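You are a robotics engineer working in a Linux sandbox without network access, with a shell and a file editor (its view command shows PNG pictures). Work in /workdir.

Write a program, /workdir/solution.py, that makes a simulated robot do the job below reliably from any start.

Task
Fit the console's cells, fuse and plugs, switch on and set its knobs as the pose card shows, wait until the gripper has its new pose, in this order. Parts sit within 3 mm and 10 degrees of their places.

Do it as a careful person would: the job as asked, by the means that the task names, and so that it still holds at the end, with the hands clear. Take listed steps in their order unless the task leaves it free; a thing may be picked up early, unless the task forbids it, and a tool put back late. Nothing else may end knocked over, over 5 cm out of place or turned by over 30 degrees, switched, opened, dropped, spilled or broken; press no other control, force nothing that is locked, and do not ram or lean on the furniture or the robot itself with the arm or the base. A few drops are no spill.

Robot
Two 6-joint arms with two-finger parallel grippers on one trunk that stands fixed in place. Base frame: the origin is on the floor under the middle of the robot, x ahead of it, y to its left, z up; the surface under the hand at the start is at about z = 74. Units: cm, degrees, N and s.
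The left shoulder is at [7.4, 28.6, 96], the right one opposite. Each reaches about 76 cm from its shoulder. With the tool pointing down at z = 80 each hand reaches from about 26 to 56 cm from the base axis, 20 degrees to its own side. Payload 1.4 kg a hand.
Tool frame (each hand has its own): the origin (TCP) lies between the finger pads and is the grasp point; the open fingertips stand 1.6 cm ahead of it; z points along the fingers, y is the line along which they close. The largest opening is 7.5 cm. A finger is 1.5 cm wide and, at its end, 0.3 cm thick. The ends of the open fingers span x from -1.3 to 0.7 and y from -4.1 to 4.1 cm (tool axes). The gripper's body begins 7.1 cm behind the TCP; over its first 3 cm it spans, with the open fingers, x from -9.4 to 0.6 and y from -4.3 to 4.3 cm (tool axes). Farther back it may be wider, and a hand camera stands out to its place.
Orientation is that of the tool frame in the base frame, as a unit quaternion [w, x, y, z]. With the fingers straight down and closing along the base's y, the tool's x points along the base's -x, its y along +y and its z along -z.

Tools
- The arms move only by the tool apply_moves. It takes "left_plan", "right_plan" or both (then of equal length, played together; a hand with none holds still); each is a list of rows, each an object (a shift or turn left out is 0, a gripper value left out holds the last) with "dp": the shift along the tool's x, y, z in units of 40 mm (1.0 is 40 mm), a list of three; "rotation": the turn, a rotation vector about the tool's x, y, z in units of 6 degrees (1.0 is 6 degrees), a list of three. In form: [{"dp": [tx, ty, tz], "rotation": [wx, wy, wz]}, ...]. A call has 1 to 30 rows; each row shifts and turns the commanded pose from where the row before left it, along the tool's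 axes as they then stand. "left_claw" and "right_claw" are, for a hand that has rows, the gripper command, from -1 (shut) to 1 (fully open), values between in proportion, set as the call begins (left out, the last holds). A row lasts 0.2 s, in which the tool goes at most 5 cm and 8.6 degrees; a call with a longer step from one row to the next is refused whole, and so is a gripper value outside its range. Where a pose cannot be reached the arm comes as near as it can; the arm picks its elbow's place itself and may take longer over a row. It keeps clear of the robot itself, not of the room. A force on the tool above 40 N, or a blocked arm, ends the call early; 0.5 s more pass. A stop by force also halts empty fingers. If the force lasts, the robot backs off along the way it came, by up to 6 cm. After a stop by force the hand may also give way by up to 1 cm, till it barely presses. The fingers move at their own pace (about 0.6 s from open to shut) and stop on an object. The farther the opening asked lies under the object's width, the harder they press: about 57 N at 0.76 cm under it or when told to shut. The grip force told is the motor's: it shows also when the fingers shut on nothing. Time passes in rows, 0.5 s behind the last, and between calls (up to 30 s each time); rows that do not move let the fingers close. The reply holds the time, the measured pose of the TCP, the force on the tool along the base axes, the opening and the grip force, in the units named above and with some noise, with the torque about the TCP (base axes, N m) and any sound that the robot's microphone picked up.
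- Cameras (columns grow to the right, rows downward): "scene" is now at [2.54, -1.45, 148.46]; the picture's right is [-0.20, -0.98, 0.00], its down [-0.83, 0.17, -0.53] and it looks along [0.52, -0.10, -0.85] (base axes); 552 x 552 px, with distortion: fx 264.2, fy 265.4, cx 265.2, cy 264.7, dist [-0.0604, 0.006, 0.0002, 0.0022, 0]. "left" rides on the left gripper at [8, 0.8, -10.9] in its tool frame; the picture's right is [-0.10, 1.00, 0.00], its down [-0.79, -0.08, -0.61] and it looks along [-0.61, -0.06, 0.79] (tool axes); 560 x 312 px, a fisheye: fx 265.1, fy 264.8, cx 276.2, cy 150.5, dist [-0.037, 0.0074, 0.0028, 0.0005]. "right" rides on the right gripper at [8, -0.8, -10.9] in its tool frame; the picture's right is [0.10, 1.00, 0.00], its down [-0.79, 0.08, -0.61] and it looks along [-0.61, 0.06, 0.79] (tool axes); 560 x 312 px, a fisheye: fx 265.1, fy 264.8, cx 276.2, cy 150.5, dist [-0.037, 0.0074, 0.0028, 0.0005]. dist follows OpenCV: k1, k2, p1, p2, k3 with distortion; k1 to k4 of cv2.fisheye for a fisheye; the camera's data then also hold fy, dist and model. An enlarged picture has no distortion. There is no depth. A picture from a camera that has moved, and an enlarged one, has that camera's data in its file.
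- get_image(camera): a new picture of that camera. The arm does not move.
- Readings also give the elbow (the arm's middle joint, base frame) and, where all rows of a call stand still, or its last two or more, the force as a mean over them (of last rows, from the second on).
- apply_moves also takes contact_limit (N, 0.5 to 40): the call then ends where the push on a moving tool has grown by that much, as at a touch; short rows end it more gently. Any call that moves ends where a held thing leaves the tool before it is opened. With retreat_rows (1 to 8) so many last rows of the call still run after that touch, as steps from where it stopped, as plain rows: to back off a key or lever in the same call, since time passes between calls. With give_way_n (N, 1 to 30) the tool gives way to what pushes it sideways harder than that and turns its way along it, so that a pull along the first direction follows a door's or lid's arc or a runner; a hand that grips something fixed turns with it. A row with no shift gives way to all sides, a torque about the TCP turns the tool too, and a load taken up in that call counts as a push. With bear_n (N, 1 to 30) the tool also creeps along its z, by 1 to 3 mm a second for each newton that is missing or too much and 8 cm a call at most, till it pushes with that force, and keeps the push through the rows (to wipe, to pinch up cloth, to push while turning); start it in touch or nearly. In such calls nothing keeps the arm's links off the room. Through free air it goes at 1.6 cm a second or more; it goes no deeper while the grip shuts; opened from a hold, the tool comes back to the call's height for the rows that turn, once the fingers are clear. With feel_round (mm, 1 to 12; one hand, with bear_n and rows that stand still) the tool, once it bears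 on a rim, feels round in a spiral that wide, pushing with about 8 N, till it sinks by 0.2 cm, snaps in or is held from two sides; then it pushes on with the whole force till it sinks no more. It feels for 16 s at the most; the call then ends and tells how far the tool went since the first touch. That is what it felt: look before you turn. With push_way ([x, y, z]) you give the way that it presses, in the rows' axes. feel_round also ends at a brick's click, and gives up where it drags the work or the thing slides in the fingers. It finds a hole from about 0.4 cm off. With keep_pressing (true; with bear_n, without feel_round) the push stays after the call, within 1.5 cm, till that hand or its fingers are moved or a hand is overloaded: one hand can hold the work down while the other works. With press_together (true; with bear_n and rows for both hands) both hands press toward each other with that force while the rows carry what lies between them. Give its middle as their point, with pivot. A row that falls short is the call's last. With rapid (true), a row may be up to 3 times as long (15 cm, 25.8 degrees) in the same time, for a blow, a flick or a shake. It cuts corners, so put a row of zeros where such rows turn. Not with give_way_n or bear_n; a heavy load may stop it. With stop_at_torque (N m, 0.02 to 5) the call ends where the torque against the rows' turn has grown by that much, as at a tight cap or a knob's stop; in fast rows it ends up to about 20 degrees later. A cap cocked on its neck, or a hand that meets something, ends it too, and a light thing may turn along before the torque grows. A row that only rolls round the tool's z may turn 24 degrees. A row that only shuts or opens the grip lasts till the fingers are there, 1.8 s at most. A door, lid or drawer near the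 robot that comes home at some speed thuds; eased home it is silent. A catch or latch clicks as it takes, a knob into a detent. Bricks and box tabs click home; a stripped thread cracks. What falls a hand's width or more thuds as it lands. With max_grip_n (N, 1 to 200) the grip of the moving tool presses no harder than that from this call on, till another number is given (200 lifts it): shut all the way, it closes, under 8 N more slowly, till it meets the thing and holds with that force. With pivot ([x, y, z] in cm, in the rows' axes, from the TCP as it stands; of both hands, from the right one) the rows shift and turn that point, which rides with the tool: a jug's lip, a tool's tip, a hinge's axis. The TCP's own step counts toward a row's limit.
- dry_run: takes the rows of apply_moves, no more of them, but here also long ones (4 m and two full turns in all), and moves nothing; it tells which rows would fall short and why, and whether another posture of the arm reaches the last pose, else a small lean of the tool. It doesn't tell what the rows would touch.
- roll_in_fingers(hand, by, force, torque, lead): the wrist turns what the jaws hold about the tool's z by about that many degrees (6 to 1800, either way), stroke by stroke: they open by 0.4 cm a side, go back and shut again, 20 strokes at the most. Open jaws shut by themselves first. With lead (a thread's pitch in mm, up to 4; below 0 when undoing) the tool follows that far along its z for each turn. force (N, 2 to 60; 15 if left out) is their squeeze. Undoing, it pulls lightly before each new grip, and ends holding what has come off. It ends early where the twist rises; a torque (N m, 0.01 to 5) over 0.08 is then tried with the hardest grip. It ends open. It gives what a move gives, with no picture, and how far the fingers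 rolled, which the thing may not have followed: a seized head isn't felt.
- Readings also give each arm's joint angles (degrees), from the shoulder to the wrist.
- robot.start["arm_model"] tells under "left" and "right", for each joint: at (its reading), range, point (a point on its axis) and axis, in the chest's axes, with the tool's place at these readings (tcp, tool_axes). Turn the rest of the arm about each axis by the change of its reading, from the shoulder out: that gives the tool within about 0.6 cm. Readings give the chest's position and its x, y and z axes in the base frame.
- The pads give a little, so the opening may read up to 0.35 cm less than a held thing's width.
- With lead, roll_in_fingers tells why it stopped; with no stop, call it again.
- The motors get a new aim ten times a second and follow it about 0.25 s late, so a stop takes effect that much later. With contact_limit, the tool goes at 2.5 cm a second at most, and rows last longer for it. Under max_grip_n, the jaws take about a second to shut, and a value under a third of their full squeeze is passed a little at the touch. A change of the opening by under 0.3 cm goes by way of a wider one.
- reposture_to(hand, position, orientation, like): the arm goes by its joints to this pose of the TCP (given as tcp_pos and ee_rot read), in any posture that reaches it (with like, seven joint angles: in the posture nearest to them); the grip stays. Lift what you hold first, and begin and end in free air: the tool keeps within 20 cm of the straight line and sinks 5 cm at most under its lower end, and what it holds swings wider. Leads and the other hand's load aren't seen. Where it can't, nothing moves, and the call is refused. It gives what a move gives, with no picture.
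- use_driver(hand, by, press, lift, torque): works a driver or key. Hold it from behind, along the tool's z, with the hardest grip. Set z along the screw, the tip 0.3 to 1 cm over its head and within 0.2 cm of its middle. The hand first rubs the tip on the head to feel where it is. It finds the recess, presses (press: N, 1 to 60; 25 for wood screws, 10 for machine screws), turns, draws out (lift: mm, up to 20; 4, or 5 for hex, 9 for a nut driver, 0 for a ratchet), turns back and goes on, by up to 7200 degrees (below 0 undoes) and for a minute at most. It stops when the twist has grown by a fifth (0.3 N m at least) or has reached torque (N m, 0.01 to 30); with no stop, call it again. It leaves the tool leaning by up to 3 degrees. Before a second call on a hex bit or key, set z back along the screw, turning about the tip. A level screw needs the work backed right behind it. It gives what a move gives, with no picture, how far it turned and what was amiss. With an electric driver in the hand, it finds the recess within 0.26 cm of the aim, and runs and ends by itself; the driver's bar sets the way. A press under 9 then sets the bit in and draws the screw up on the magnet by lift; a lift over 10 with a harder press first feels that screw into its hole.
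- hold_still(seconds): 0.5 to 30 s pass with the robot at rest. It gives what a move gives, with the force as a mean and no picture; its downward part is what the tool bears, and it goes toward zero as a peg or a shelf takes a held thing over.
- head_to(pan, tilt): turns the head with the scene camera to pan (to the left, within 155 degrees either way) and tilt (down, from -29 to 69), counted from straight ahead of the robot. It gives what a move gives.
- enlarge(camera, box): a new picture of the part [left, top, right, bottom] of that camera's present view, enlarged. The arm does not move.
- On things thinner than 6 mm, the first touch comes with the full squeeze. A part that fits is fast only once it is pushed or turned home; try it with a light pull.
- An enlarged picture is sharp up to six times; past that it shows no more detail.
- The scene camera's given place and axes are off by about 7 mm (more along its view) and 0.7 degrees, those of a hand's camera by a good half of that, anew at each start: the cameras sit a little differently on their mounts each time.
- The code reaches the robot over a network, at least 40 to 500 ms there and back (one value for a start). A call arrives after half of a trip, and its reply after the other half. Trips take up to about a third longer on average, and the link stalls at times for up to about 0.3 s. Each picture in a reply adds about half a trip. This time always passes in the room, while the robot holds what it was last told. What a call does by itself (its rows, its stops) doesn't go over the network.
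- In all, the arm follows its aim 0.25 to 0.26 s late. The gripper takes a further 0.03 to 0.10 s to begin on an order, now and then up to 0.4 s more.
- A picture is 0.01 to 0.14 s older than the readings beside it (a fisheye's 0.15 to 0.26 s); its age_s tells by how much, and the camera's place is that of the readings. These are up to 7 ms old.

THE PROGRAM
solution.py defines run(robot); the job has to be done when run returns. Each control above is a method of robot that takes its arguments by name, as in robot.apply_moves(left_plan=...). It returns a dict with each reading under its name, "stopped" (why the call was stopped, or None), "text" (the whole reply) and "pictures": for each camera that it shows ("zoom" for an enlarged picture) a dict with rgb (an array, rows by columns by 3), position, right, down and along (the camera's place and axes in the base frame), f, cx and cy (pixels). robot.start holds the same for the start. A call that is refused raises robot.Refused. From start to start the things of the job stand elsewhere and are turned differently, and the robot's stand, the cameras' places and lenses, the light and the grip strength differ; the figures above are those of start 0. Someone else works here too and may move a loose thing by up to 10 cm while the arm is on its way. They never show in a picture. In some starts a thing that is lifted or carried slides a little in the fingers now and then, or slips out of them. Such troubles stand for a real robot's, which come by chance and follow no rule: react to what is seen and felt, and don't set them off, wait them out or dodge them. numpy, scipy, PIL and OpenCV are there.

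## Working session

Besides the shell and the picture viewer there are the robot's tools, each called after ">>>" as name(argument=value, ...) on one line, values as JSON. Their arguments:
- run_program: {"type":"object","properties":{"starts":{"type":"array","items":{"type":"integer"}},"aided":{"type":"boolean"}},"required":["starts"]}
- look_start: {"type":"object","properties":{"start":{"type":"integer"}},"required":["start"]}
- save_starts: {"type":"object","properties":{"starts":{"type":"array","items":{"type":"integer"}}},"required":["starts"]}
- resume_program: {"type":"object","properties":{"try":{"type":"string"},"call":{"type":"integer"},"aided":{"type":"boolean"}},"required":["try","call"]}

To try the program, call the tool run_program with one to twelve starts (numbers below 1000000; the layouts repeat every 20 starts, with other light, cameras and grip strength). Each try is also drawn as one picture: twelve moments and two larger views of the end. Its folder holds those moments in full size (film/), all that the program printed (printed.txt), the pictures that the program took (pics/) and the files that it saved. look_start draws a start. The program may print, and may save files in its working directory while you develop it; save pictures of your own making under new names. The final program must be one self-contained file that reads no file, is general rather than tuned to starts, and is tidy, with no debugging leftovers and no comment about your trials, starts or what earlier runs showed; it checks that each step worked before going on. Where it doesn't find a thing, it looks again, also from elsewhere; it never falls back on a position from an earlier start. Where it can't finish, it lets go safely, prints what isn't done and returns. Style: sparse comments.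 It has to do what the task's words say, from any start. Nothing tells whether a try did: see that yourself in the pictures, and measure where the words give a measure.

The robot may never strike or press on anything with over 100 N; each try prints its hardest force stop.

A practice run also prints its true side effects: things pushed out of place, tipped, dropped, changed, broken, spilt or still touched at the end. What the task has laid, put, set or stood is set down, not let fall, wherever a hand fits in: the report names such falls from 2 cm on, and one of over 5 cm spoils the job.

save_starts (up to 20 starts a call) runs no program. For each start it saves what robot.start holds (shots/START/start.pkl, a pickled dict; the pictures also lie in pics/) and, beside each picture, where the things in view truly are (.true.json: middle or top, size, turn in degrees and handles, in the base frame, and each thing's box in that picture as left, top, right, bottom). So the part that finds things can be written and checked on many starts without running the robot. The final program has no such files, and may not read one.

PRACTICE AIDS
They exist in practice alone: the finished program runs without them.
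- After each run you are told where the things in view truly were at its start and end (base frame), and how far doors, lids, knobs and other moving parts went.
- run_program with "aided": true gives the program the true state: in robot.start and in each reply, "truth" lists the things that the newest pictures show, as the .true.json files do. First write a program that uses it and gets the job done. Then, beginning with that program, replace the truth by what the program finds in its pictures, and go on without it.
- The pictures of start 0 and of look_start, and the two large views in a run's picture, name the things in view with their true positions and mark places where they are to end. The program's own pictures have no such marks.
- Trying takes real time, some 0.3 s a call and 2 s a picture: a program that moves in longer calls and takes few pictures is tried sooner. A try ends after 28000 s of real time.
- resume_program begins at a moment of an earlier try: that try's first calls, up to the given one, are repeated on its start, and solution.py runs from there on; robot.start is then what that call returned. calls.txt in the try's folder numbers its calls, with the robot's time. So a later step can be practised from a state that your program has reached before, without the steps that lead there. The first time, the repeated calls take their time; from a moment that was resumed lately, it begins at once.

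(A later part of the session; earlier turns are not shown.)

```bash
cd /workdir; cat src/e_job.py
```

```text
# ---------------------------------------------------------------- the job

class Job:
    GLANCES = (0, 55), (-25, 50), (25, 50), (0, 40)
    LOOKOUTS = (20, -8), (20, 3), (12, 5), (3, 5), (10, -15), (-4, -15), (-15, -8)
    TRIES, BEND = 6, 54

    def __init__(self, robot):
        self.robot, self.loose, self.stands, self.tries = robot, [], [], 0
        self.hands = Hand(robot, 'left', self.loose), Hand(robot, 'right', self.loose)
        self.hand = self.head = self.seen = self.card = self.before = None

    def use(self, hand):
        if self.hand not in (None, hand):
            self.hand.park()
        self.hand = hand
        return hand

    def stroke(self, place, angle=0):
        """A hand, a grip and as large a share of a clockwise turn by angle as it can make from there."""
        for share, lean, hand in product((1, 2, 3), range(0, 40, 3), self.hands[::-1]):
            facing = heading(place[:3, 3] - apply(inv(hand.console), hand.chain.points[0]))
            grips = [grip_pose((0, 0, 0), facing + k * angle / share, lean) @ shift(x=-.1) for k in (.5, 0, -.5)]
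            if (lean == 0 or abs(angle) / share < 75) and hand.bend([place @ grip for grip in grips]) > self.BEND:
                return hand, grips[0], angle / share
        raise Trouble('a place is out of reach')

    # ------------------------------------------------------------ looking

    def glance(self, pan, tilt):
        self.robot.head_to(pan=pan, tilt=tilt)
        self.head = View(self.robot.get_image(camera='scene')['pictures']['scene'])

    def enlarge(self, pixels):
        size = int(np.clip(np.ptp(pixels, axis=0).max(), 90, self.head.size.min()))
        corner = np.clip((pixels.min(0) + pixels.max(0) - size) / 2, 0, self.head.size - size).astype(int)
        box = [*corner.tolist(), *(corner + size).tolist()]
        return View(self.robot.enlarge(camera='scene', box=box)['pictures']['zoom'])

    def zoom(self, centre, size, T):
        """The scene camera's view of a block in the frame T (base frame, as that camera tells it)."""
        view = self.enlarge(self.head.project(inv(self.head.told) @ T, block(centre, size)))
        view.T = inv(view.told) @ T
        return view

    def overview(self, centre=(-2, -1, 0), size=(28, 15, 0)):
        self.use(None)
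        view = self.zoom(centre, size, self.seen)
        view.balance()
        keep(None, view)  # DBG
        return view

    def clear_view(self):
        for hand in self.hands:
            hand.park()

    def read_card(self):
        """The card's dials are the largest row of four coloured discs in sight."""
        for pan, tilt in self.GLANCES:
            self.glance(pan, tilt)
            for row in disc_rows(self.head, 60)[:1]:
                middles = np.array([middle for middle, _ in row])
                view = self.enlarge(middles.mean(0) + 1.6 * (middles - middles.mean(0)))
                keep(None, view)  # DBG
                for row in disc_rows(view, 900)[:1]:
                    values = read_discs(view, row)
                    log('card', values)  # DBG
                    if all(v is not None and abs(v - round(v)) < .3 for v in values.values()):
                        self.card = {colour: round(v) for colour, v in values.items()}
                        return
        raise Trouble('the pose card was not read')

    def find_console(self):
        for pan, tilt in self.GLANCES:
            self.glance(pan, tilt)
            for T in search_console(self.head, 78)[:3]:
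                view = self.zoom((0, 0, 0), (32, 18, 0), T)
                fit = track_console(view, view.T, np.eye(4), spread(2, 3))
                if fit and fit.hits > 120:
                    self.seen = view.told @ fit.T
                    for hand in self.hands:
                        hand.console = shift(*self.seen[:3, 3]) @ turn('z', heading(self.seen[:, 0]))
                    self.note(self.overview((2, 0, MAT_Z), (50, 24, 0)))
                    self.stands = [part.T for part in self.loose if isinstance(part, Cell)]
                    return
        raise Trouble('the console was not found')

    def note(self, view, least=.55):
        """Adds the parts that a view shows. A cell that is on none of the stands lies lower, on the mat."""
        eye = inv(view.T)[:3, 3]
        for part, share in sorted(find_parts(view), key=lambda found: -found[1]):
            place = part.T[:3, 3]
            if isinstance(part, Cell) and len(self.stands) > 3 and min(norm(T[:3, 3] - place) for T in self.stands) > 1:
                place[:] = eye + (place - eye) * (Cell.flat - eye[2]) / (place[2] - eye[2])
            if share > least and all(norm(other.T[:3, 3] - place) > 1.4 for other in self.loose):
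                self.loose.append(part)
            log(part.name, part.T[:3, 3], round(heading(part.T[:, 0]), 1), round(share, 2))  # DBG

    def views(self):
        """Views of the table: from the head, closely and widely, then from the hands over it."""
        for size in (50, 24, 0), (70, 44, 0):
            yield self.overview((2, 0, MAT_Z), size), .55
        for x, y in self.LOOKOUTS:
            hand, grip, _ = self.stroke(shift(x, y, 7))
            yield self.use(hand).travel(shift(x, y, 7) @ grip, opening=7.5), .78

    def find(self, name):
        """A loose part of that name; each new try begins with another, where there are more."""
        views = self.views()
        while not any(part.name == name for part in self.loose):
            view = next(views, None)
            if view is None:
                raise Trouble('no %s is in sight' % name)
            self.note(*view)
        parts = sorted((p for p in self.loose if p.name == name), key=lambda p: (p.T[0, 0] < .5, p.T[1, 3]))
        return parts[self.tries % len(parts)]

    def calibrate(self):
        for hand, x in zip(self.hands, (-8, 8)):
            self.use(hand).travel(grip_pose((x, -13, 8), 90), opening=7.5)
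            for place in ((x, -16, 2), (x / 2, -15, 4), (x, -12, 4), (x, -16, 6)):
                hand.go(grip_pose(place, 90))
                hand.look()
                if hand.calibrate():
                    break
            else:
                raise Trouble('the %s camera does not show its fingertips' % hand.side)

    # ------------------------------------------------------------ fitting parts

    def plan(self, part, start, end):
        """A hand and the most upright grip that bring a part from one pose to another, if may be with ease."""
        most, best = 0, None
        for lean in range(0, 43, 3):
            for hand, grip in product(self.hands[::-1], part.grips(lean)):
                bend = hand.bend([end @ grip, start @ grip, shift(z=1.5) @ end @ grip])
                if bend > self.BEND:
                    return hand, grip
                if bend > most:
                    most, best = bend, (hand, grip)
        return best

    def take(self, part, hand, grip):
        def watch(view):
            T, share = part.recheck(view, view.T @ part.T, STANDING, 2, self.loose)
            if share < .4:
                raise Trouble('the %s is not where it was' % part.name)
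            part.T = inv(view.T) @ T
            return part.T

        TAG[0] = 'take'; log('== take', part.name, hand.side, 'lean', round(np.degrees(np.arccos(min(1, -grip[2, 2])))))  # DBG
        self.use(hand).held = inv(grip)
        hand.travel(shift(z=2.5) @ part.T @ grip, opening=part.thickness + 1.3)
        hand.guide(part.T, .15, watch)
        hand.grip(0)
        if abs(hand.width + .1 - part.thickness) > .25:
            raise Trouble('the %s was not gripped' % part.name)
        TAG[0] = 'grasp'  # DBG
        hand.look()
        off = gap(np.eye(4), inv(hand.pose) @ part.T @ grip @ shift(z=TIP))
        hand.part, hand.held = part, twist(off * (1, 0, 1, 0, 1, 0)) @ shift(z=-TIP) @ inv(grip)
        log('held off', off * (1, 1, 1, 57, 57, 57) - (0, 0, TIP, 0, 0, 0), 'width', hand.width)  # DBG
        self.loose.remove(part)
        hand.rise(4)
        TAG[0] = 'lifted'  # DBG
        hand.inspect(hand.look())

    def lower(self, target, entry, till):
        """Brings the held part over target, then down to the height till above it, or to a light touch."""
        hand = self.hand
        TAG[0] = 'over'  # DBG
        hand.travel(shift(z=entry + 2) @ target @ inv(hand.held))
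        hand.guide(shift(z=entry + .5) @ target, .13, hand.inspect, leeway=.2)
        TAG[0] = 'down'  # DBG
        for _ in range(5):
            miss = hand.miss(target)
            miss[2] = max(miss[2] - .1, -.45)
            hand.nudge(miss)
            hand.look()
            log('  down', hand.miss(target) * (1, 1, 1, 57, 57, 57), hand.force)  # DBG
            if hand.force[2] > 2.5 or -hand.miss(target)[2] < till:
                break

    def place(self, target, entry, till, settle):
        """Lowers the held part and lets go once settle() finds it in place. Each new go aims nearer or farther."""
        hand, part = self.hand, self.hand.part
        ahead = -(target @ inv(hand.held))[:3, 0] * (1, 1, 0)
        for aside in (0, 0, .15, -.15, 0, .25, -.25, .4, -.4):
            hand.heard = ''
            try:
                self.lower(shift(*aside * ahead / norm(ahead)) @ target, entry, till)
                if settle():
                    return hand.release()
            except Trouble:
                log('  go failed')  # DBG
                if not hand.part:
                    raise
            hand.press(0)
            hand.rise(2)
        raise Trouble('the %s does not go to its place' % part.name)

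    def set_down(self, target, entry):
        hand, part = self.hand, self.hand.part

        def rests():
            hand.press(2)
            part.T = shift(*(hand.pose @ hand.held)[:2, 3], target[2, 3]) @ frame(target[:3, :3])
            return -hand.miss(target)[2] < .35

        self.place(target, entry, .1, rests)
        self.loose.append(part)

    def insert(self, seat):
        """Presses the held part home, which it tells by a snap."""
        hand, part = self.hand, self.hand.part

        def snaps():
            TAG[0] = 'press'  # DBG
            for force in (6, 12, 18):
                miss = hand.miss(seat)
                if 'snap' in hand.heard or norm(miss[:2]) > .55 or force > 6 and -miss[2] > part.sunk:
                    break
                hand.press(force)
                hand.look()
                log('  press', force, hand.miss(seat) * (1, 1, 1, 57, 57, 57), hand.force)  # DBG
            if 'snap' in hand.heard:
                hand.press(12)
            return 'snap' in hand.heard

        self.place(seat, part.entry, part.entry - .2, snaps)

    def turn_round(self, cell, seat):
        """The wrist cannot turn a cell end for end, so it is laid down half way and taken anew."""
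        for (x, y), angle in product(((10, -12.5), (4, -12.5), (16, -12), (-2, -12.5)), (90, -90)):
            rest = shift(x, y, Cell.flat) @ turn('z', angle)
            if all(norm(gap(p.T, rest)[:2]) > 6 for p in self.loose if p is not cell) and self.plan(cell, rest, seat):
                way = self.plan(cell, cell.T, rest)
                if way:
                    self.take(cell, *way)
                    return self.set_down(rest, .3)

    def fit(self, name, seat):
        part = self.find(name)
        way = self.plan(part, part.T, seat)
        if not way and isinstance(part, Cell):
            self.turn_round(part, seat)
            way = self.plan(part, part.T, seat)
        if not way:
            raise Trouble('the %s is out of reach' % name)
        self.take(part, *way)
        self.insert(seat)
        TAG[0] = 'after'  # DBG
        if not (part.fills(self.hand.look(), seat) or part.fills(self.overview((0, 2, 0), (30, 12, 0)), seat)):
            raise Trouble('the %s has not stayed in its seat' % name)

    # ------------------------------------------------------------ controls

    def bench(self):
        """The bench with the trainer arm in grey, without the console."""
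        view = self.overview((-10, 5, 0), (70, 40, 20))
        grey = cv2.GaussianBlur(view.rgb.mean(2), (0, 0), 1.5)
        return grey / np.median(grey) * (view.cover(view.T, [block((0, 0, 1), (30, 15, 4))]) == 0)

    def switch_on(self):
        """Presses the ON end of the rocker with the shut fingers, till it clicks or is felt to lie low."""
        if self.before is None:
            self.before = self.bench()
        spot = shift(SWITCH[0], SWITCH[1] + .8, .9)
        hand, grip, _ = self.stroke(spot)
        self.use(hand).held, hand.heard = inv(grip), ''
        TAG[0] = 'switch'; log('== switch')  # DBG
        hand.travel(shift(z=2.5) @ spot @ grip, opening=0)
        hand.guide(shift(z=.5) @ spot, .15)
        for height in (.1, -.2):
            hand.nudge(hand.miss(shift(z=height) @ spot))
            hand.look()
            log('  down', hand.miss(spot), hand.force)  # DBG
        for force in (3, 6, 9, 12):
            if 'click' in hand.heard or norm(hand.miss(spot)[:2]) > .5:
                break
            hand.press(force)
            hand.look()
            log('  press', hand.miss(spot), hand.force)  # DBG
        if 'click' not in hand.heard and not (hand.miss(spot)[2] > .2 and norm(hand.miss(spot)[:2]) < .5):
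            raise Trouble('the switch has not gone over')
        hand.press(0)
        hand.rise(3)

    def turn_knob(self, colour, angle):
        """One stroke toward that angle; gives the value that the dial then shows."""
        knob = shift(*KNOBS[colour], KNOB_TOP - 1)
        hand, grip, angle = self.stroke(knob, angle)
        TAG[0] = 'knob ' + colour; log('== knob', colour, hand.side, angle, 'lean', round(np.degrees(np.arccos(min(1, -grip[2, 2])))))  # DBG
        self.use(hand).held = inv(grip)
        hand.travel(shift(z=2.5) @ knob @ grip, opening=4)
        hand.guide(knob, .2)
        hand.grip(0, force=25)
        if abs(hand.width - 2 * KNOB_RADIUS) > .3:
            raise Trouble('the %s knob was not gripped' % colour)
        start = inv(knob) @ hand.pose
        hand.go(*[knob @ turn('z', -a) @ start for a in np.linspace(0, angle, 2 + int(abs(angle) / 8))[1:]])
        log('  turned', hand.width, hand.force, hand.miss(knob) * (1, 1, 1, 57, 57, 57))  # DBG
        hand.release(1.5)
        return dial(hand.look(), colour)

    def set_knobs(self):
        """Turns each knob that is off its mark, till one look shows all four right."""
        for _ in range(4):
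            view = self.overview((-2, -2, 0), (28, 14, 0))
            values = {colour: dial(view, colour) for colour in COLOURS}
            log('dials', values)  # DBG
            if all(value is not None and abs(value - self.card[c]) < .2 for c, value in values.items()):
                return
            for colour, value in values.items():
                if value is None:
                    value = self.turn_knob(colour, 0)
                for _ in range(5):
                    if value is not None and abs(value - self.card[colour]) > .13:
                        value = self.turn_knob(colour, (self.card[colour] - value) * DIAL_STEP)
                        log('  reads', value)  # DBG
        raise Trouble('the knobs do not all show the values on the card')

    def wait(self):
        """Waits till the trainer arm has left its old pose and has been still for some time."""
        def changed(a, b):
            return (np.abs(a - b) > .17).sum()

        last, calm = self.bench(), 0
        for _ in range(15):
            self.robot.hold_still(seconds=3)
            now = self.bench()
            log('wait', changed(now, last), changed(now, self.before))  # DBG
            last, calm = now, calm + 1 if changed(now, last) < 10 else 0
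            if calm >= 3 and changed(now, self.before) > 150:
                return
        raise Trouble('the trainer arm has not come to rest in a new pose')

    # ------------------------------------------------------------ the whole

    def steps(self):
        return ([('clearing the view', self.clear_view), ('reading the card', self.read_card),
                 ('finding the console', self.find_console), ('checking the hand cameras', self.calibrate)]
                + [('cell %d' % (i + 1), partial(self.fit, 'cell', shift(*bay, .85))) for i, bay in enumerate(BAYS)]
                + [('fuse', partial(self.fit, 'fuse', shift(*HOLDER, .1)))]
                + [(c + ' plug', partial(self.fit, c + ' plug', shift(*SOCKETS[c], .1))) for c in COLOURS]
                + [('switch', self.switch_on), ('knobs', self.set_knobs), ('waiting for the new pose', self.wait)])

    def back_off(self):
        """Puts back what the hand holds, by touch if not by sight, and lifts the hand clear."""
        hand = self.hand
        if hand and hand.part:
            place = hand.part.T
            try:
                self.set_down(place, .9)
            except Trouble:
                if hand.part:
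                    hand.go(shift(z=2) @ place @ inv(hand.held), place @ inv(hand.held), contact_limit=8)
        if hand:
            hand.release()

    def persist(self, step):
        for self.tries in range(self.TRIES):
            try:
                return step()
            except Trouble as trouble:
                if self.tries == self.TRIES - 1:
                    raise
                print('Trying again:', trouble)
                self.back_off()
                self.loose.clear()


def run(robot):
    job = Job(robot)
    steps = job.steps()
    try:
        while steps:
            job.persist(steps[0][1])
            steps.pop(0)
        print('Done.')
    except Exception as error:
        log(__import__('traceback').format_exc())  # DBG
        print('Stopped: %s. Not done: %s.' % (error, ', '.join(name for name, _ in steps)))
        with suppress(Exception):
            job.back_off()
            job.use(None)
```

```bash
cd /workdir; cat src/a_base.py src/d_hand.py
```

```text
"""Fit the servo console's cells, fuse and plugs, switch it on and set its knobs as the pose card shows.

Places are kept in the console's frame: x to its right, y away from its front, z up from its face plate (cm).
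"""
from contextlib import suppress
from functools import partial
from itertools import product

import cv2
import numpy as np
from numpy.linalg import inv, norm
from scipy.ndimage import gaussian_filter1d
from scipy.optimize import least_squares
from scipy.spatial.transform import Rotation

# ---------------------------------------------------------------- geometry

UP = np.array([0., 0., 1.])


def rot(v):
    return Rotation.from_rotvec(v).as_matrix()


def rotvec(T):
    return Rotation.from_matrix(T[:3, :3]).as_rotvec()


def frame(R=np.eye(3), p=(0, 0, 0)):
    T = np.eye(4)
    T[:3, :3], T[:3, 3] = R, p
    return T


def twist(x):
    return frame(rot(x[3:]), x[:3])


def shift(x=0, y=0, z=0):
    return frame(p=(x, y, z))


def turn(axis, degrees):
    return frame(rot(np.eye(3)['xyz'.index(axis)] * np.radians(degrees)))


def apply(T, points):
    return np.asarray(points) @ T[:3, :3].T + T[:3, 3]


def heading(v):
    return np.degrees(np.arctan2(v[1], v[0]))


def wrap(degrees):
    return (degrees + 180) % 360 - 180


def gap(A, B):
    """The shift and turn that take pose A to pose B, along the axes they are given in."""
    return np.r_[B[:3, 3] - A[:3, 3], rotvec(B @ inv(A))]


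def moved(T, step):
    return frame(rot(step[3:]) @ T[:3, :3], T[:3, 3] + step[:3])


def spread(cm, degrees):
    return np.diag(np.r_[np.ones(3) * cm, np.ones(3) * np.radians(degrees)] ** 2)


def block(centre, size):
    corners = [[x, y, z] for x in (-.5, .5) for y in (-.5, .5) for z in (-.5, .5)]
    return np.array(centre) + np.array(corners) * size


def ring(centre, radius, count=24):
    a = np.linspace(0, 2 * np.pi, count, endpoint=False)
    return np.array(centre) + radius * np.c_[np.cos(a), np.sin(a), 0 * a]


def rod(x0, x1, radius):
    return np.r_[ring((0, 0, x0), radius), ring((0, 0, x1), radius)][:, ::-1]


# ---------------------------------------------------------------- what the things look like

COLOURS = ('red', 'yellow', 'green', 'blue')
HUE = dict(red=0, orange=17, amber=27, yellow=46, green=137, blue=218)
PAINT = dict(red=(.85, .22, .22), yellow=(1, .8, .2), green=(.22, .68, .33), blue=(.2, .42, .9), dark=(.25, .29, .34))

PLATE = (14.505, 7.205)
MAT_Z = -3.4
KNOBS = {c: (-11.2 + 6 * i, -3.4) for i, c in enumerate(COLOURS)}
KNOB_RADIUS, KNOB_TOP = 1.27, 2.06
DIAL_ZERO, DIAL_STEP = 225, 27
SOCKETS = {c: (-12.2 + 3.4 * i, 4.6) for i, c in enumerate(COLOURS)}
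BAYS = ((4.2, 5.4), (4.2, 2.1), (11, 5.4), (11, 2.1))
HOLDER = (-11.8, .8)
SWITCH = (12.2, -3.6)

SOLIDS = ([(c, np.r_[ring((*p, 0), KNOB_RADIUS), ring((*p, KNOB_TOP), KNOB_RADIUS)]) for c, p in KNOBS.items()]
          + [('dark', block((*p, .45), (1.88, 1.36, .9))) for p in SOCKETS.values()]
          + [('dark', block((*p, .7), (5.9, 2.1, 1.4))) for p in BAYS]
          + [('orange', block((*HOLDER, .33), (2.08, .76, .65))), ('red', block((*SWITCH, .4), (1.8, 2.6, .8)))])

# One finger in the tool's axes, y counted outward from its pad.
FINGERTIP = np.array([(.65, .01, 1.6), (.65, .29, 1.6), (-.45, .01, 1.6), (.69, .54, 0), (-1.88, .01, 0)])
FINGER = np.r_[FINGERTIP, [(1.1, 0, -5.5), (1.1, 2.6, -5.5), (-6, 0, -4), (-6, 2.6, -4)]]
PALM = block((-4.4, 0, -9), (10, 11.5, 4.4))
TIP = 1.6


def printed_edges():
    """Points on the edges of the plate's print, their normals toward the white, and the paint behind them."""
    edges = []

    def rectangle(centre, half, counts, paint, side=1):
        for axis in (0, 1):
            for sign in (-1, 1):
                out, along = sign * np.eye(3)[axis], np.eye(3)[1 - axis]
                for k in np.linspace(-1, 1, counts[1 - axis]) * (half[1 - axis] - .2):
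                    edges.append((centre + out * half[axis] + along * k, side * out, PAINT[paint]))

    rectangle((0, 0, -.017), PLATE, (60, 30), 'dark', -1)
    rectangle((*SWITCH, .03), (1.1, 1.5), (6, 8), 'dark')
    for c in COLOURS:
        rectangle((*SOCKETS[c], 0), (1.4, 1.2), (8, 8), c)
        for a in np.radians([DIAL_ZERO - DIAL_STEP * (k + d) for k in range(10) for d in (1 / 3, 2 / 3)]):
            out = np.array([np.cos(a), np.sin(a), 0])
            edges += [((*KNOBS[c], 0) + r * out, s * out, PAINT[c]) for r, s in ((1.803, 1), (1.597, -1))]
    return [np.array(column) for column in zip(*edges)]


PRINT = printed_edges()


class Trouble(Exception):
    pass


# ---------------------------------------------------------------- arms

class Chain:
    """The kinematics of one arm, in the base frame."""

    def __init__(self, model, chest):
        self.joints = np.flatnonzero(norm(model['axis'], axis=1) > .5)
        axes = np.array(model['axis'])[self.joints]
        self.axes = axes / norm(axes, axis=1, keepdims=True)
        self.points = np.array(model['point'])[self.joints] + chest
        self.zero = np.radians(model['at'])[self.joints]
        self.low, self.high = np.radians(model['range'])[self.joints].T + np.radians([[3], [-3]])
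        self.tool = frame(Rotation.from_matrix(np.transpose(model['tool_axes'])).as_matrix(), model['tcp'] + chest)

    def forward(self, q):
        """The tool's pose and Jacobian."""
        T, axes, points = np.eye(4), [], []
        for axis, point, R in zip(self.axes, self.points, rot(self.axes * (q - self.zero)[:, None])):
            axes.append(T[:3, :3] @ axis)
            points.append(apply(T, point))
            T = T @ frame(R, point - R @ point)
        T = T @ self.tool
        return T, np.c_[np.cross(axes, T[:3, 3] - points), axes].T

    def solve(self, T, q, stiff=20, bent=35):
        """The joint angles nearest to pose T, and by how much they miss it (a radian counts as stiff cm).

        The elbow stays bent by so many degrees: nearly straight, the arm follows poorly.
        """
        weight, low = np.repeat([1, stiff], 3), self.low.copy()
        low[2] = np.radians(bent)
        results = []
        for start in [q] + [np.radians([20, 50, 60, 60, 90, wrist]) for wrist in (-90, 90)]:
            fit = least_squares(lambda q: gap(T, self.forward(q)[0]) * weight, np.clip(start, low, self.high),
                                lambda q: self.forward(q)[1] * weight[:, None], (low, self.high), ftol=1e-3, xtol=1e-5, max_nfev=40)
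            results.append((fit.x, norm(fit.fun)))
            if norm(fit.fun) < 1e-2:
                break
        return min(results, key=lambda r: round(r[1], 1))


def grip_pose(tip, azimuth, lean=0):
    """The tool's pose with its fingertips at tip, its camera looking toward azimuth, and leaning that way."""
    return shift(*tip) @ turn('z', azimuth) @ turn('y', 180 - lean) @ shift(z=-TIP)


class Hand:
    """One arm. A Kalman filter learns from its camera how far the true pose lies from the reading."""

    VIEW = [156, 0, 396, 240]
    FRICTION = np.radians([.24, .76, .52, .36, .28, .36])
    PLAY = np.radians([.12, 0, 0, 0, .04, .08])
    LEAST = np.radians([.04, 1.2, .1, .1, .35, .5])
    STIFFNESS = np.array([8000, 8000, 8000, 1000, 1000, 1000])

    def __init__(self, robot, side, landmarks):
        self.robot, self.side, self.landmarks = robot, side, landmarks
        self.chain = Chain(robot.start['arm_model'][side], np.array(robot.start['chest position']))
        self.console = np.eye(4)
        self.q, self.play = self.chain.zero, np.zeros(6)
        self.state, self.cov = np.zeros(33), np.eye(33)
        self.read(robot.start)
        self.command = self.reading
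        camera = robot.start['pictures'][side]
        self.mount = inv(View(camera).told) @ self.reading
        self.part, self.held, self.heard, self.cast = None, np.eye(4), '', np.ones(3, 'f4')
        self.state[12:18] = self.PLAY / np.radians(.12)

    def read(self, reply):
        w, *xyz = reply[self.side + '_ee_rot']
        self.reading = frame(Rotation.from_quat([*xyz, w]).as_matrix(), reply[self.side + '_tcp_pos'])
        self.width = reply[self.side + '_grip_width']
        self.force, self.reply = self.console[:3, :3].T @ reply.get(self.side + '_mean force', reply[self.side + '_force']), reply
        q = np.radians(reply[self.side + '_joint angles'])[self.chain.joints]
        self.play = np.clip(self.play + (q - self.q) / np.radians(.2), -1, 1)
        kept = self.memory(q)
        self.state, self.cov = kept * self.state, np.outer(kept, kept) * self.cov + np.diag(1 - kept ** 2)
        self.q = q

    def memory(self, q):
        """The last six states are local: they fade as the arm moves."""
        return np.r_[np.ones(27), np.full(6, np.exp(-norm(q - self.q) / .5))]

    def causes(self, q, play):
        """The tool's error per unit of each state: joint offsets, sag, gear play, stand, tool, local rest."""
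        T, J = self.chain.forward(q)
        back = T[:3, :3].T
        per_degree = np.r_[back @ J[:3], back @ J[3:]] * np.radians(1)
        return np.c_[per_degree * 2, per_degree * J[2] / 40, per_degree * play * .12, np.r_[back, 0 * back] * .7,
                     spread(.3, .5) ** .5, spread(.15, .3) ** .5]

    @property
    def pose(self):
        return inv(self.console) @ self.reading @ inv(twist(self.causes(self.q, self.play) @ self.state))

    def joints_for(self, pose, stiff=20):
        q = self.q
        for _ in range(2):
            error = self.causes(q, np.zeros(6)) @ (self.memory(q) * self.state)
            q, miss = self.chain.solve(self.console @ pose @ twist(error), q, stiff)
        return q, miss

    def fingers(self, shape=FINGER):
        return [(shape + (0, self.width / 2, 0)) * (1, s, 1) for s in (1, -1)]

    def picture(self, box=VIEW):
        view = View(self.robot.enlarge(camera=self.side, box=box)['pictures']['zoom'], self.cast)
        view.hidden = view.cover(self.mount, self.fingers() + [PALM], 4)
        return view

    def look(self):
        """A picture, used to correct the pose where it shows enough of the console."""
        view = self.picture()
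        gripper = view.hidden
        if self.part:
            view.hidden = gripper | view.cover(self.mount @ self.held, self.part.solids, 8)
        causes = self.causes(self.q, self.play)
        error, cov = causes @ self.state, causes @ self.cov @ causes.T + spread(.02, .03)
        fit = track_console(view, self.mount, inv(self.reading) @ self.console, cov, error, self.landmarks)
        view.hidden = gripper
        log('    nofit') if not fit else 0  # DBG
        if fit:
            gain = self.cov @ causes.T @ inv(cov)
            self.state = self.state + gain @ (fit.x - error)
            self.cov = self.cov - gain @ cov @ gain.T + gain @ fit.cov @ gain.T
        view.T = fit.T if fit else self.mount @ inv(self.pose)
        view.balance()
        self.cast = view.cast
        keep(self, view)  # DBG
        return view

    def inspect(self, view):
        """Follows the held part if it has slid down in the fingers."""
        if self.width < self.part.thickness - .45:
            name, self.part = self.part.name, None
            raise Trouble('the %s has slipped out of the fingers' % name)
        view.hidden = view.cover(self.mount, [finger + (0, side * .2, 0) for finger, side in zip(self.fingers(), (1, -1))], 0)
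        self.held = inv(self.mount) @ self.part.recheck(view, self.mount @ self.held, SLIDING, 5)[0]

    def send(self, poses, opening=None, **options):
        """Plays commanded poses (base frame, as read); tells why it was stopped, or None."""
        if opening is not None:
            options[self.side + '_claw'] = float(np.clip(opening / 3.75 - 1, -1, 1))
        for first in range(0, len(poses), 30):
            rows, last = [], self.command
            for pose in poses[first:first + 30]:
                step, last = inv(last) @ pose, pose
                rows.append({'dp': (step[:3, 3] / 4).tolist(), 'rotation': (np.degrees(rotvec(step)) / 6).tolist()})
            self.read(self.robot.apply_moves(**{self.side + '_plan': rows}, **options))
            self.heard += ''.join(line for line in self.reply['text'].splitlines() if line.startswith('heard'))
            self.command = self.reading if self.reply['stopped'] else last
            if self.reply['stopped']:
                return self.reply['stopped']

    def joints(self, T):
        return self.chain.solve(T, self.q, bent=5)[0]

    def drive(self, goals, pace=2.5, rest=0, **options):
        """Commands joint angles in turn, at pace cm a row."""
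        q, path = self.joints(self.command), []
        for goal in goals:
            distance = norm(self.chain.forward(goal)[0][:3, 3] - self.chain.forward(q)[0][:3, 3])
            count = 1 + int(max(distance / pace, np.degrees(np.abs(goal - q).max()) / 4, np.degrees(norm(goal - q)) / 5))
            path += [self.chain.forward(q + (goal - q) * k / count)[0] for k in range(1, count + 1)]
            q = goal
        return self.send(path + path[-1:] * rest, **options)

    def reckon(self, way):
        """In free air the joints trail the command by their friction; any more shows that the command lies elsewhere."""
        if norm(self.force) < 4.5 and not self.reply['stopped']:
            aim = self.joints(self.command)
            lag = aim - self.joints(self.reading)
            odd = lag - np.where(way, way * self.FRICTION, np.clip(lag, -1.5 * self.FRICTION, 1.5 * self.FRICTION))
            self.command = self.chain.forward(aim - .4 * odd)[0]
            log('    odd', np.degrees(odd)) if np.abs(odd).max() > .015 else 0  # DBG

    def go(self, *poses, **options):
        """Goes through poses by the joints, aiming past the last by what friction holds back."""
        goals = [self.joints_for(p, 3)[0] for p in poses]
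        last = goals[-1] - ([self.q] + goals)[-2]
        goals[-1] = goals[-1] + np.clip(last, -self.FRICTION, self.FRICTION)
        stopped = self.drive(goals, **options)
        self.reckon(0 * last)
        return stopped

    def bend(self, poses):
        """The least bend of the elbow at these poses, in degrees; 0 if one of them is out of reach."""
        least = 180
        for T in poses:
            q, miss = self.joints_for(T)
            if miss > .05:
                return 0
            least = min(least, np.degrees(q[2]))
        return least

    def travel(self, pose, **options):
        """Goes to a pose over everything that stands on the console, with a look before it comes down."""
        def lifted(T):
            return shift(z=max(0, (7 if self.part else 5.5) - apply(T, (0, 0, TIP))[2])) @ T

        stopped = self.go(lifted(self.pose), lifted(pose), **options)
        view = self.look()
        if stopped or norm(gap(pose, lifted(pose))) > .01 and self.go(pose):
            raise Trouble('the %s arm was stopped on its way' % self.side)
        return view

    def rise(self, height):
        self.go(shift(z=height / 2) @ self.pose, shift(z=height) @ self.pose)

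    def park(self):
        raised = frame(self.reading[:3, :3], (*self.reading[:2, 3], max(90, self.reading[2, 3])))
        aside = frame(np.diag([-1, 1, -1]), (27, 31, 98) if self.side == 'left' else (31, -42, 98))
        self.drive([self.chain.solve(T, self.q, 3)[0] for T in (raised, aside)])

    def grip(self, opening, force=200):
        self.send([self.command] * 2, opening, max_grip_n=force)

    def release(self, room=1):
        self.press(0)
        self.grip(self.width + room)
        self.part = None
        self.rise(3)

    def miss(self, target):
        return gap(self.pose @ self.held, target)

    def jacobian(self, q):
        J = self.chain.forward(q)[1]
        J[:3] += np.cross(J[3:].T, self.reading[:3, :3] @ self.held[:3, 3]).T
        return np.kron(np.eye(2), self.console[:3, :3].T) @ J

    def nudge(self, step, gain=1):
        """A small step of the frame held. Joints with little to do stay stuck; the others are led past their friction."""
        q = self.joints(self.reading)
        weight = 1 / np.r_[.05, .05, .08, np.radians([.8, .8, 1])]
        J, free = self.jacobian(q) * weight[:, None], np.ones(6, bool)
        change = np.linalg.lstsq(J, step * weight, rcond=None)[0]
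        for joint in (1, 4, 5, 0, 2, 3):
            if abs(change[joint]) < self.LEAST[joint]:
                free[joint] = False
                change = np.linalg.lstsq(J * free, step * weight, rcond=None)[0]
        change *= min(1, .1 / (np.abs(change).max() + 1e-9))
        way = np.sign(change) * free
        lead = gain * (change + way * self.FRICTION) + np.abs(way) * (way - self.play) * self.PLAY
        lead = np.where(free, lead, (self.joints(self.command) - q) * .3)
        self.drive([q + lead], .4)
        log('    nudge', np.degrees(change * free), 'err', np.degrees(self.joints(self.reading) - q - change), 'F', self.force)  # DBG
        self.reckon(way)

    def press(self, force):
        """Pushes straight down at the frame held, by asking of each soft joint its share of the force."""
        q = self.joints(self.reading)
        bend = -force * self.jacobian(q)[2] / self.STIFFNESS
        self.drive([q + bend + .5 * np.clip(bend, -self.FRICTION, self.FRICTION)], 1, rest=2)

    def guide(self, target, within, watch=lambda view: None, leeway=0):
        """Lowers the frame held to target by sight, staying above it till it is in line.

        watch() may give a new target; the height may be off by leeway more. Steps shrink while they overshoot.
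        """
        gain, step = 1, np.zeros(3)
        for count in range(16):
            update = watch(self.look())
            target = target if update is None else update
            miss = self.miss(target)
            log('  guide', miss[:3], np.degrees(miss[3:]), round(gain, 2))  # DBG
            gain = max(.5, .75 * gain) if miss[:3] @ step < -.5 * step @ step else min(1, 1.15 * gain)
            miss[2] -= np.clip(miss[2], -leeway, leeway)
            slack = 1 + count / 12
            if max(norm(miss[:2]), abs(miss[2])) < within * slack and np.degrees(norm(miss[3:])) < 2 * slack:
                return
            if norm(self.force) > 8 or self.joints_for(target @ inv(self.held))[1] > 1:
                break
            miss[2] += max(-.4 * miss[2] * (miss[2] < -.7), min(norm(miss[:2]) - .25, 1.5), 0)
            self.nudge(miss, gain)
            step = miss[:3]
        raise Trouble('the %s hand does not come to its place' % self.side)

    def calibrate(self):
        """Finds where the camera sits from how it sees the open fingertips."""
        self.grip(7.5)
        view = self.picture()
        view.hidden[:] = 0

        def find(view, T, reach):
            outlines = [contour(view, T, tip) for tip in self.fingers(FINGERTIP)]
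            return joined(locate(view, T, reach, points, normals, darkness, points[:, 2] > .1) for points, normals in outlines)

        fit = Fit(view, find, self.mount, np.eye(4), spread(.3, .3), (30, 12, 6, 3, 2))
        log('calibrate', fit.x[:3], np.degrees(fit.x[3:]), fit.share)  # DBG
        if fit.share > .75:
            self.mount = fit.T
        return fit.share > .75
```

```bash
cd /workdir; cat src/b_view.py
```

```text
# ---------------------------------------------------------------- pictures

def fill(image, points, value):
    cv2.fillConvexPoly(image, cv2.convexHull(np.round(np.clip(points, -5000, 5000) * 8).astype('i4')), value, shift=3)


def ramp(x, low, high):
    return np.clip((x - low) / (high - low), 0, 1)


def classes(rgb):
    """How much each pixel (white is about 1) belongs to each colour."""
    hue, sat, val = cv2.split(cv2.cvtColor(rgb.astype('f4'), cv2.COLOR_RGB2HSV))
    vivid = ramp(sat, .35, .5) * ramp(val, .1, .16)
    found = {c: ramp(np.abs(wrap(hue - a)) / (22 if a > 90 else 10), 1.5, .5) * vivid for c, a in HUE.items()}
    found['white'] = ramp(sat, .3, .2) * ramp(val, .35, .6)
    found['dark'] = ramp(val, .45, .3) * ramp(sat, .55, .45)
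    return found


def darkness(rgb):
    return -2 * np.log(rgb.min(-1) + .04)


class View:
    """An enlarged picture. Its pose T takes the console's frame to the camera's."""

    def __init__(self, picture, cast=np.ones(3, 'f4')):
        self.rgb, self.cast = cv2.GaussianBlur(picture['rgb'].astype('f4'), (0, 0), .7) / cast, cast
        self.rgb /= np.percentile(self.rgb.min(2), 97) + 1
        self.f, self.centre = picture['f'], np.array([picture['cx'], picture['cy']]) - .5
        axes = np.c_[picture['right'], picture['down'], picture['along']]
        self.told = frame(Rotation.from_matrix(axes).as_matrix(), picture['position'])
        self.size = np.array(self.rgb.shape[1::-1])
        self.hidden = np.zeros(self.rgb.shape[:2], 'u1')
        self.T = None

    def project(self, T, points):
        p = apply(T, points)
        return p[..., :2] / np.maximum(p[..., 2:], .5) * self.f + self.centre

    def sample(self, pixels, image=None):
        x, y = np.moveaxis(pixels.astype('f4'), -1, 0)
        return cv2.remap(self.rgb if image is None else image, x, y, cv2.INTER_LINEAR, borderMode=cv2.BORDER_REPLICATE)

    def cover(self, T, solids, margin=2):
        mask = np.zeros_like(self.hidden)
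        for solid in solids:
            if apply(T, solid)[:, 2].min() > 1:
                fill(mask, self.project(T, solid), 1)
        return cv2.dilate(mask, np.ones((2 * margin + 1,) * 2, 'u1'))

    def shows(self, pixels, mask=0):
        grid = np.atleast_3d(pixels.T).T
        free = self.sample(grid, self.hidden | mask).reshape(pixels.shape[:-1]) == 0
        return free & (pixels > 3).all(-1) & (pixels < self.size - 4).all(-1)

    def frames(self, T):
        return 5 < T[2, 3] < 30 and (np.abs(self.project(T, (0, 0, 0)) - self.size / 2) < self.size * .55).all()

    def from_above(self, T, half, step):
        """The plane z = 0 of frame T as a map (columns along x, rows along y), and where it is in view."""
        x, y = np.meshgrid(*[np.arange(-round(h / step), round(h / step) + 1) * step for h in half])
        pixels = self.project(T, np.dstack([x, y, 0 * x]))
        blur = step * self.f / max(T[2, 3], 5) / 2.5
        return self.sample(pixels, cv2.GaussianBlur(self.rgb, (0, 0), blur)), self.shows(pixels)

    def balance(self):
        """Take the plate for white."""
        rgb, seen = self.from_above(self.T, PLATE, .25)
        rgb = rgb[seen & (rgb.min(2) > .7 * rgb.max(2))]
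        if len(rgb) > 200 and np.percentile(rgb.mean(1), 70) > .6:
            white = np.median(rgb[rgb.sum(1) >= np.percentile(rgb.sum(1), 70)], 0)
            self.rgb, self.cast = self.rgb / white, self.cast * white / white.mean()


class Fit:
    """Refines x in the pose A @ twist(x) @ B, from the prior (x, cov), on the edges that find() gives."""

    def __init__(self, view, find, A, B, cov, reaches, x=np.zeros(6), start=None):
        prior, mean = inv(cov), x
        x = mean if start is None else start
        for reach in reaches:
            points, normals, seen, self.tried = find(view, A @ twist(x) @ B, reach)
            for cut in (reach, reach / 2, max(reach / 4, .7)):
                middle = apply(twist(x) @ B, points)
                p = apply(A, middle)
                miss = ((seen - view.project(A, middle)) * normals).sum(1)
                d = np.c_[normals, -(normals * p[:, :2]).sum(1) / p[:, 2]] * (view.f / p[:, 2:]) @ A[:3, :3]
                J = np.c_[d, np.cross(middle - x[:3], d)]
                weight = 2 / (1 + (miss / cut) ** 2) ** 2
                self.cov = inv(prior + J.T @ (J * weight[:, None]))
                x = x + self.cov @ (J.T @ (weight * miss) - prior @ (x - mean))
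        self.x, self.T = x, A @ twist(x) @ B
        self.hits = int((np.abs(miss) < 1.2).sum())
        self.share = self.hits / max(self.tried, 1)


def steepest(score, slope, steps):
    """Where each row of slope peaks near the best of score."""
    rows = np.arange(len(score))
    j = np.clip(score.argmax(1), 3, score.shape[1] - 4)
    best = score[rows, j]
    j = j + np.array([slope[rows, j + d] for d in range(-2, 3)]).argmax(0) - 2
    left, mid, right = (slope[rows, j + d] for d in (-1, 0, 1))
    return steps[j] + .5 * np.clip(.5 * (left - right) / np.minimum(left - 2 * mid + right, -1e-6), -1, 1), best


NO_EDGES = np.zeros((0, 3)), np.zeros((0, 2)), np.zeros((0, 2)), 0


def print_edges(view, T, reach):
    points, outward, paint = PRINT
    at = view.project(T, points)
    normals = (view.project(T, points + .01 * np.cross(outward, UP)) - at)[:, ::-1] * (1, -1)
    normals /= norm(normals, axis=1, keepdims=True) + 1e-9
    scale = ((view.project(T, points + .01 * outward) - at) * normals).sum(1) * 100
    normals *= np.sign(scale)[:, None]
    ok = view.shows(at, view.cover(T, [s for _, s in SOLIDS])) & (apply(T, points)[:, 2] > 2) & (np.abs(scale) > 7)
    if not ok.any():
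        return NO_EDGES
    points, normals, at, paint = points[ok], normals[ok], at[ok], paint[ok, None]
    steps = np.arange(-reach - 3, reach + 3.1, .5)
    line = view.sample(at[:, None] + steps[:, None] * normals[:, None]) + .03
    white = line[:, 8:]
    got, want = np.log(line[:, :-8] / white), np.log(paint)
    alike = (got * want).sum(2) / (norm(got, axis=2) * norm(want, axis=2) + 1e-6)
    neutral = np.exp(-(np.log(white.max(2) / white.min(2)) / .5) ** 2)
    slope = ((line[:, 6:-2] - line[:, 2:-6]) * (1 - paint)).sum(2) / ((1 - paint) ** 2).sum(2)
    slope /= white.mean(2).max(1, keepdims=True)
    offset, score = steepest(slope * ramp(alike, .8, .92) * neutral, slope, steps[4:-4])
    ok = score > .12
    return points[ok], normals[ok], (at + offset[:, None] * normals)[ok], len(ok)


def contour(view, T, solid):
    """Points along the outline of a convex solid, and their outward normals in the picture."""
    at = view.project(T, solid)
    hull = cv2.convexHull(at.astype('f4'), returnPoints=False)[:, 0]
    hull = np.r_[hull, hull[0]]
    sides = np.diff(at[hull], axis=0)
    run = np.r_[0, np.cumsum(norm(sides, axis=1))]
    marks = np.arange(1, run[-1], max(2, run[-1] / 120))
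    side = np.searchsorted(run, marks) - 1
    return np.array([np.interp(marks, run, c) for c in solid[hull].T]).T, sides[side, ::-1] * (1, -1) / np.diff(run)[side, None]


def locate(view, T, reach, points, normals, member, keep=True):
    """Where, near these points, the pixels that member() knows come to an end."""
    at = view.project(T, points)
    ok = view.shows(at) & keep if len(at) else []
    if not np.any(ok):
        return NO_EDGES
    points, normals, at = points[ok], normals[ok], at[ok]
    span = 4 + int(view.f / 400)
    steps = np.arange(-2 * reach - span - 2, 2 * reach + span + 2.1) / 2
    line = view.sample(at[:, None] + steps[:, None] * normals[:, None])
    inside, outside = line[:, :-2 * span], line[:, 2 * span:]
    slope = norm(line[:, span + 2:2 - span] - line[:, span - 2:-2 - span], axis=2)
    drop = np.clip(member(inside) - member(outside), 0, 1)
    offset, score = steepest(slope * drop ** 2 / (inside + outside + .05).mean(2), slope, steps[span:-span])
    ok = score > .04
    return points[ok], normals[ok], (at + offset[:, None] * normals)[ok], len(ok)


def joined(edges):
    *columns, tried = zip(*edges)
    return (*map(np.concatenate, columns), sum(tried))


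def draw_console(project, shape, names, T):
    """A label picture of the console as T and project() show it."""
    labels = np.full(shape, -1, 'f4')
    flat = [('white', block((x, 0, 0), (1, 2 * PLATE[1], 0))) for x in np.linspace(-14, 14, 30)]
    flat += [(c, block((*p, 0), (2.8, 2.4, 0))) for c, p in SOCKETS.items()]
    for colour, solid in flat + sorted(SOLIDS, key=lambda s: -norm(apply(T, s[1]).mean(0))):
        if apply(T, solid)[:, 2].min() > 1:
            fill(labels, project(solid), names.index(colour))
    return [(labels == i).astype('f4') for i in range(len(names))]


def evidence(rgb, seen):
    found = classes(rgb)
    del found['amber']
    layers = np.array([m * seen * dict(white=.3, dark=.15).get(c, 1) for c, m in found.items()], 'f4')
    return list(found), 1.5 * layers - .5 * layers[:-1].sum(0)


def match_console(view, T):
    """Where the console lies when T may be some degrees off, as an edge finder of matched points."""
    k = 7
    pad = int(.16 * view.f / k)
    small = [cv2.resize(i.astype('f4'), tuple(view.size // k), interpolation=cv2.INTER_AREA) for i in (view.rgb, 1 - view.hidden)]
    names, layers = evidence(*small)
    size = view.size // k + 2 * pad
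    model = draw_console(lambda p: (view.project(T, p) + .5) / k - .5 + pad, size[::-1], names, T)
    best = -np.inf, None, None
    for angle in (-6, -3, 0, 3, 6):
        for scale in (.86, .93, 1, 1.07, 1.15):
            warp = cv2.getRotationMatrix2D(tuple(size / 2), angle, scale)
            score = sum(cv2.matchTemplate(cv2.warpAffine(m, warp, tuple(size)), seen, cv2.TM_CCORR)
                        for m, seen in zip(model, layers)) / scale ** .5
            _, top, _, corner = cv2.minMaxLoc(score)
            if top > best[0]:
                best = top, warp, corner
    _, warp, corner = best
    points = np.array([(x, y, .5) for x in range(-14, 15, 2) for y in range(-7, 8, 2)])
    at = view.project(T, points)
    ok = (at > -20).all(1) & (at < view.size + 20).all(1) & (apply(T, points)[:, 2] > 2)
    seen = (((at[ok] + .5) / k - .5 + pad) @ warp[:, :2].T + warp[:, 2] - corner + .5) * k - .5
    edges = np.r_[points[ok], points[ok]], np.repeat(np.eye(2), ok.sum(), 0) / 20, np.r_[seen, seen], 1
    return lambda *_: edges


def track_console(view, A, B, cov, x=np.zeros(6), landmarks=()):
    """The fit of the console's print, and of the parts known to stand round it, in a view; or None."""
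    def find(view, T, reach):
        found = [print_edges(view, T, reach)]
        for part in landmarks:
            if view.frames(T @ part.T):
                points, normals, seen, tried = part.edges(view, T @ part.T, reach, landmarks)
                found.append((apply(part.T, points), normals * .6, seen, tried))
        return joined(found)

    reaches = 14, 10, 6, 4, 2, 2
    fit = Fit(view, find, A, B, cov, reaches, x)
    if fit.share < .75:
        rough = Fit(view, match_console(view, A @ twist(x) @ B), A, B, cov + spread(.5, 2), (20, 20), x)
        others = [Fit(view, find, A, B, cov, reaches, x, rough.x), Fit(view, find, A, B, cov, (36, 24) + reaches, x)]
        fit = max([fit] + others, key=lambda f: f.hits * (1.2 if f is fit else 1))
    if fit.hits >= 25 and fit.share > .6:
        return fit
    return track_console(view, A, B, cov, x) if landmarks else None


def search_console(view, height):
    """Likely poses of the console in the base frame, best first, from a wide view of the table."""
    step, middle, half = .5, np.array([45, 0, height]), (45, 65)
    names, layers = evidence(*view.from_above(inv(view.told) @ frame(p=middle), half, step))
    found = []
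    for angle in range(0, 360, 5):
        R = turn('z', angle)
        model = draw_console(lambda p: apply(R, p)[:, :2] / step + 33, (67, 67), names, shift(z=99) @ turn('x', 180))
        score = sum(cv2.matchTemplate(seen, m, cv2.TM_CCORR) for m, seen in zip(model, layers))
        for _ in range(2):
            _, top, _, corner = cv2.minMaxLoc(score)
            found.append((top, frame(R[:3, :3], middle + [*(np.add(corner, 33) * step - half), 0])))
            cv2.circle(score, corner, 24, -1e6, -1)
    poses = []
    for _, T in sorted(found, key=lambda f: -f[0]):
        if all(norm(T[:3, 3] - other[:3, 3]) > 10 for other in poses):
            poses.append(T)
    return poses[:4]
```

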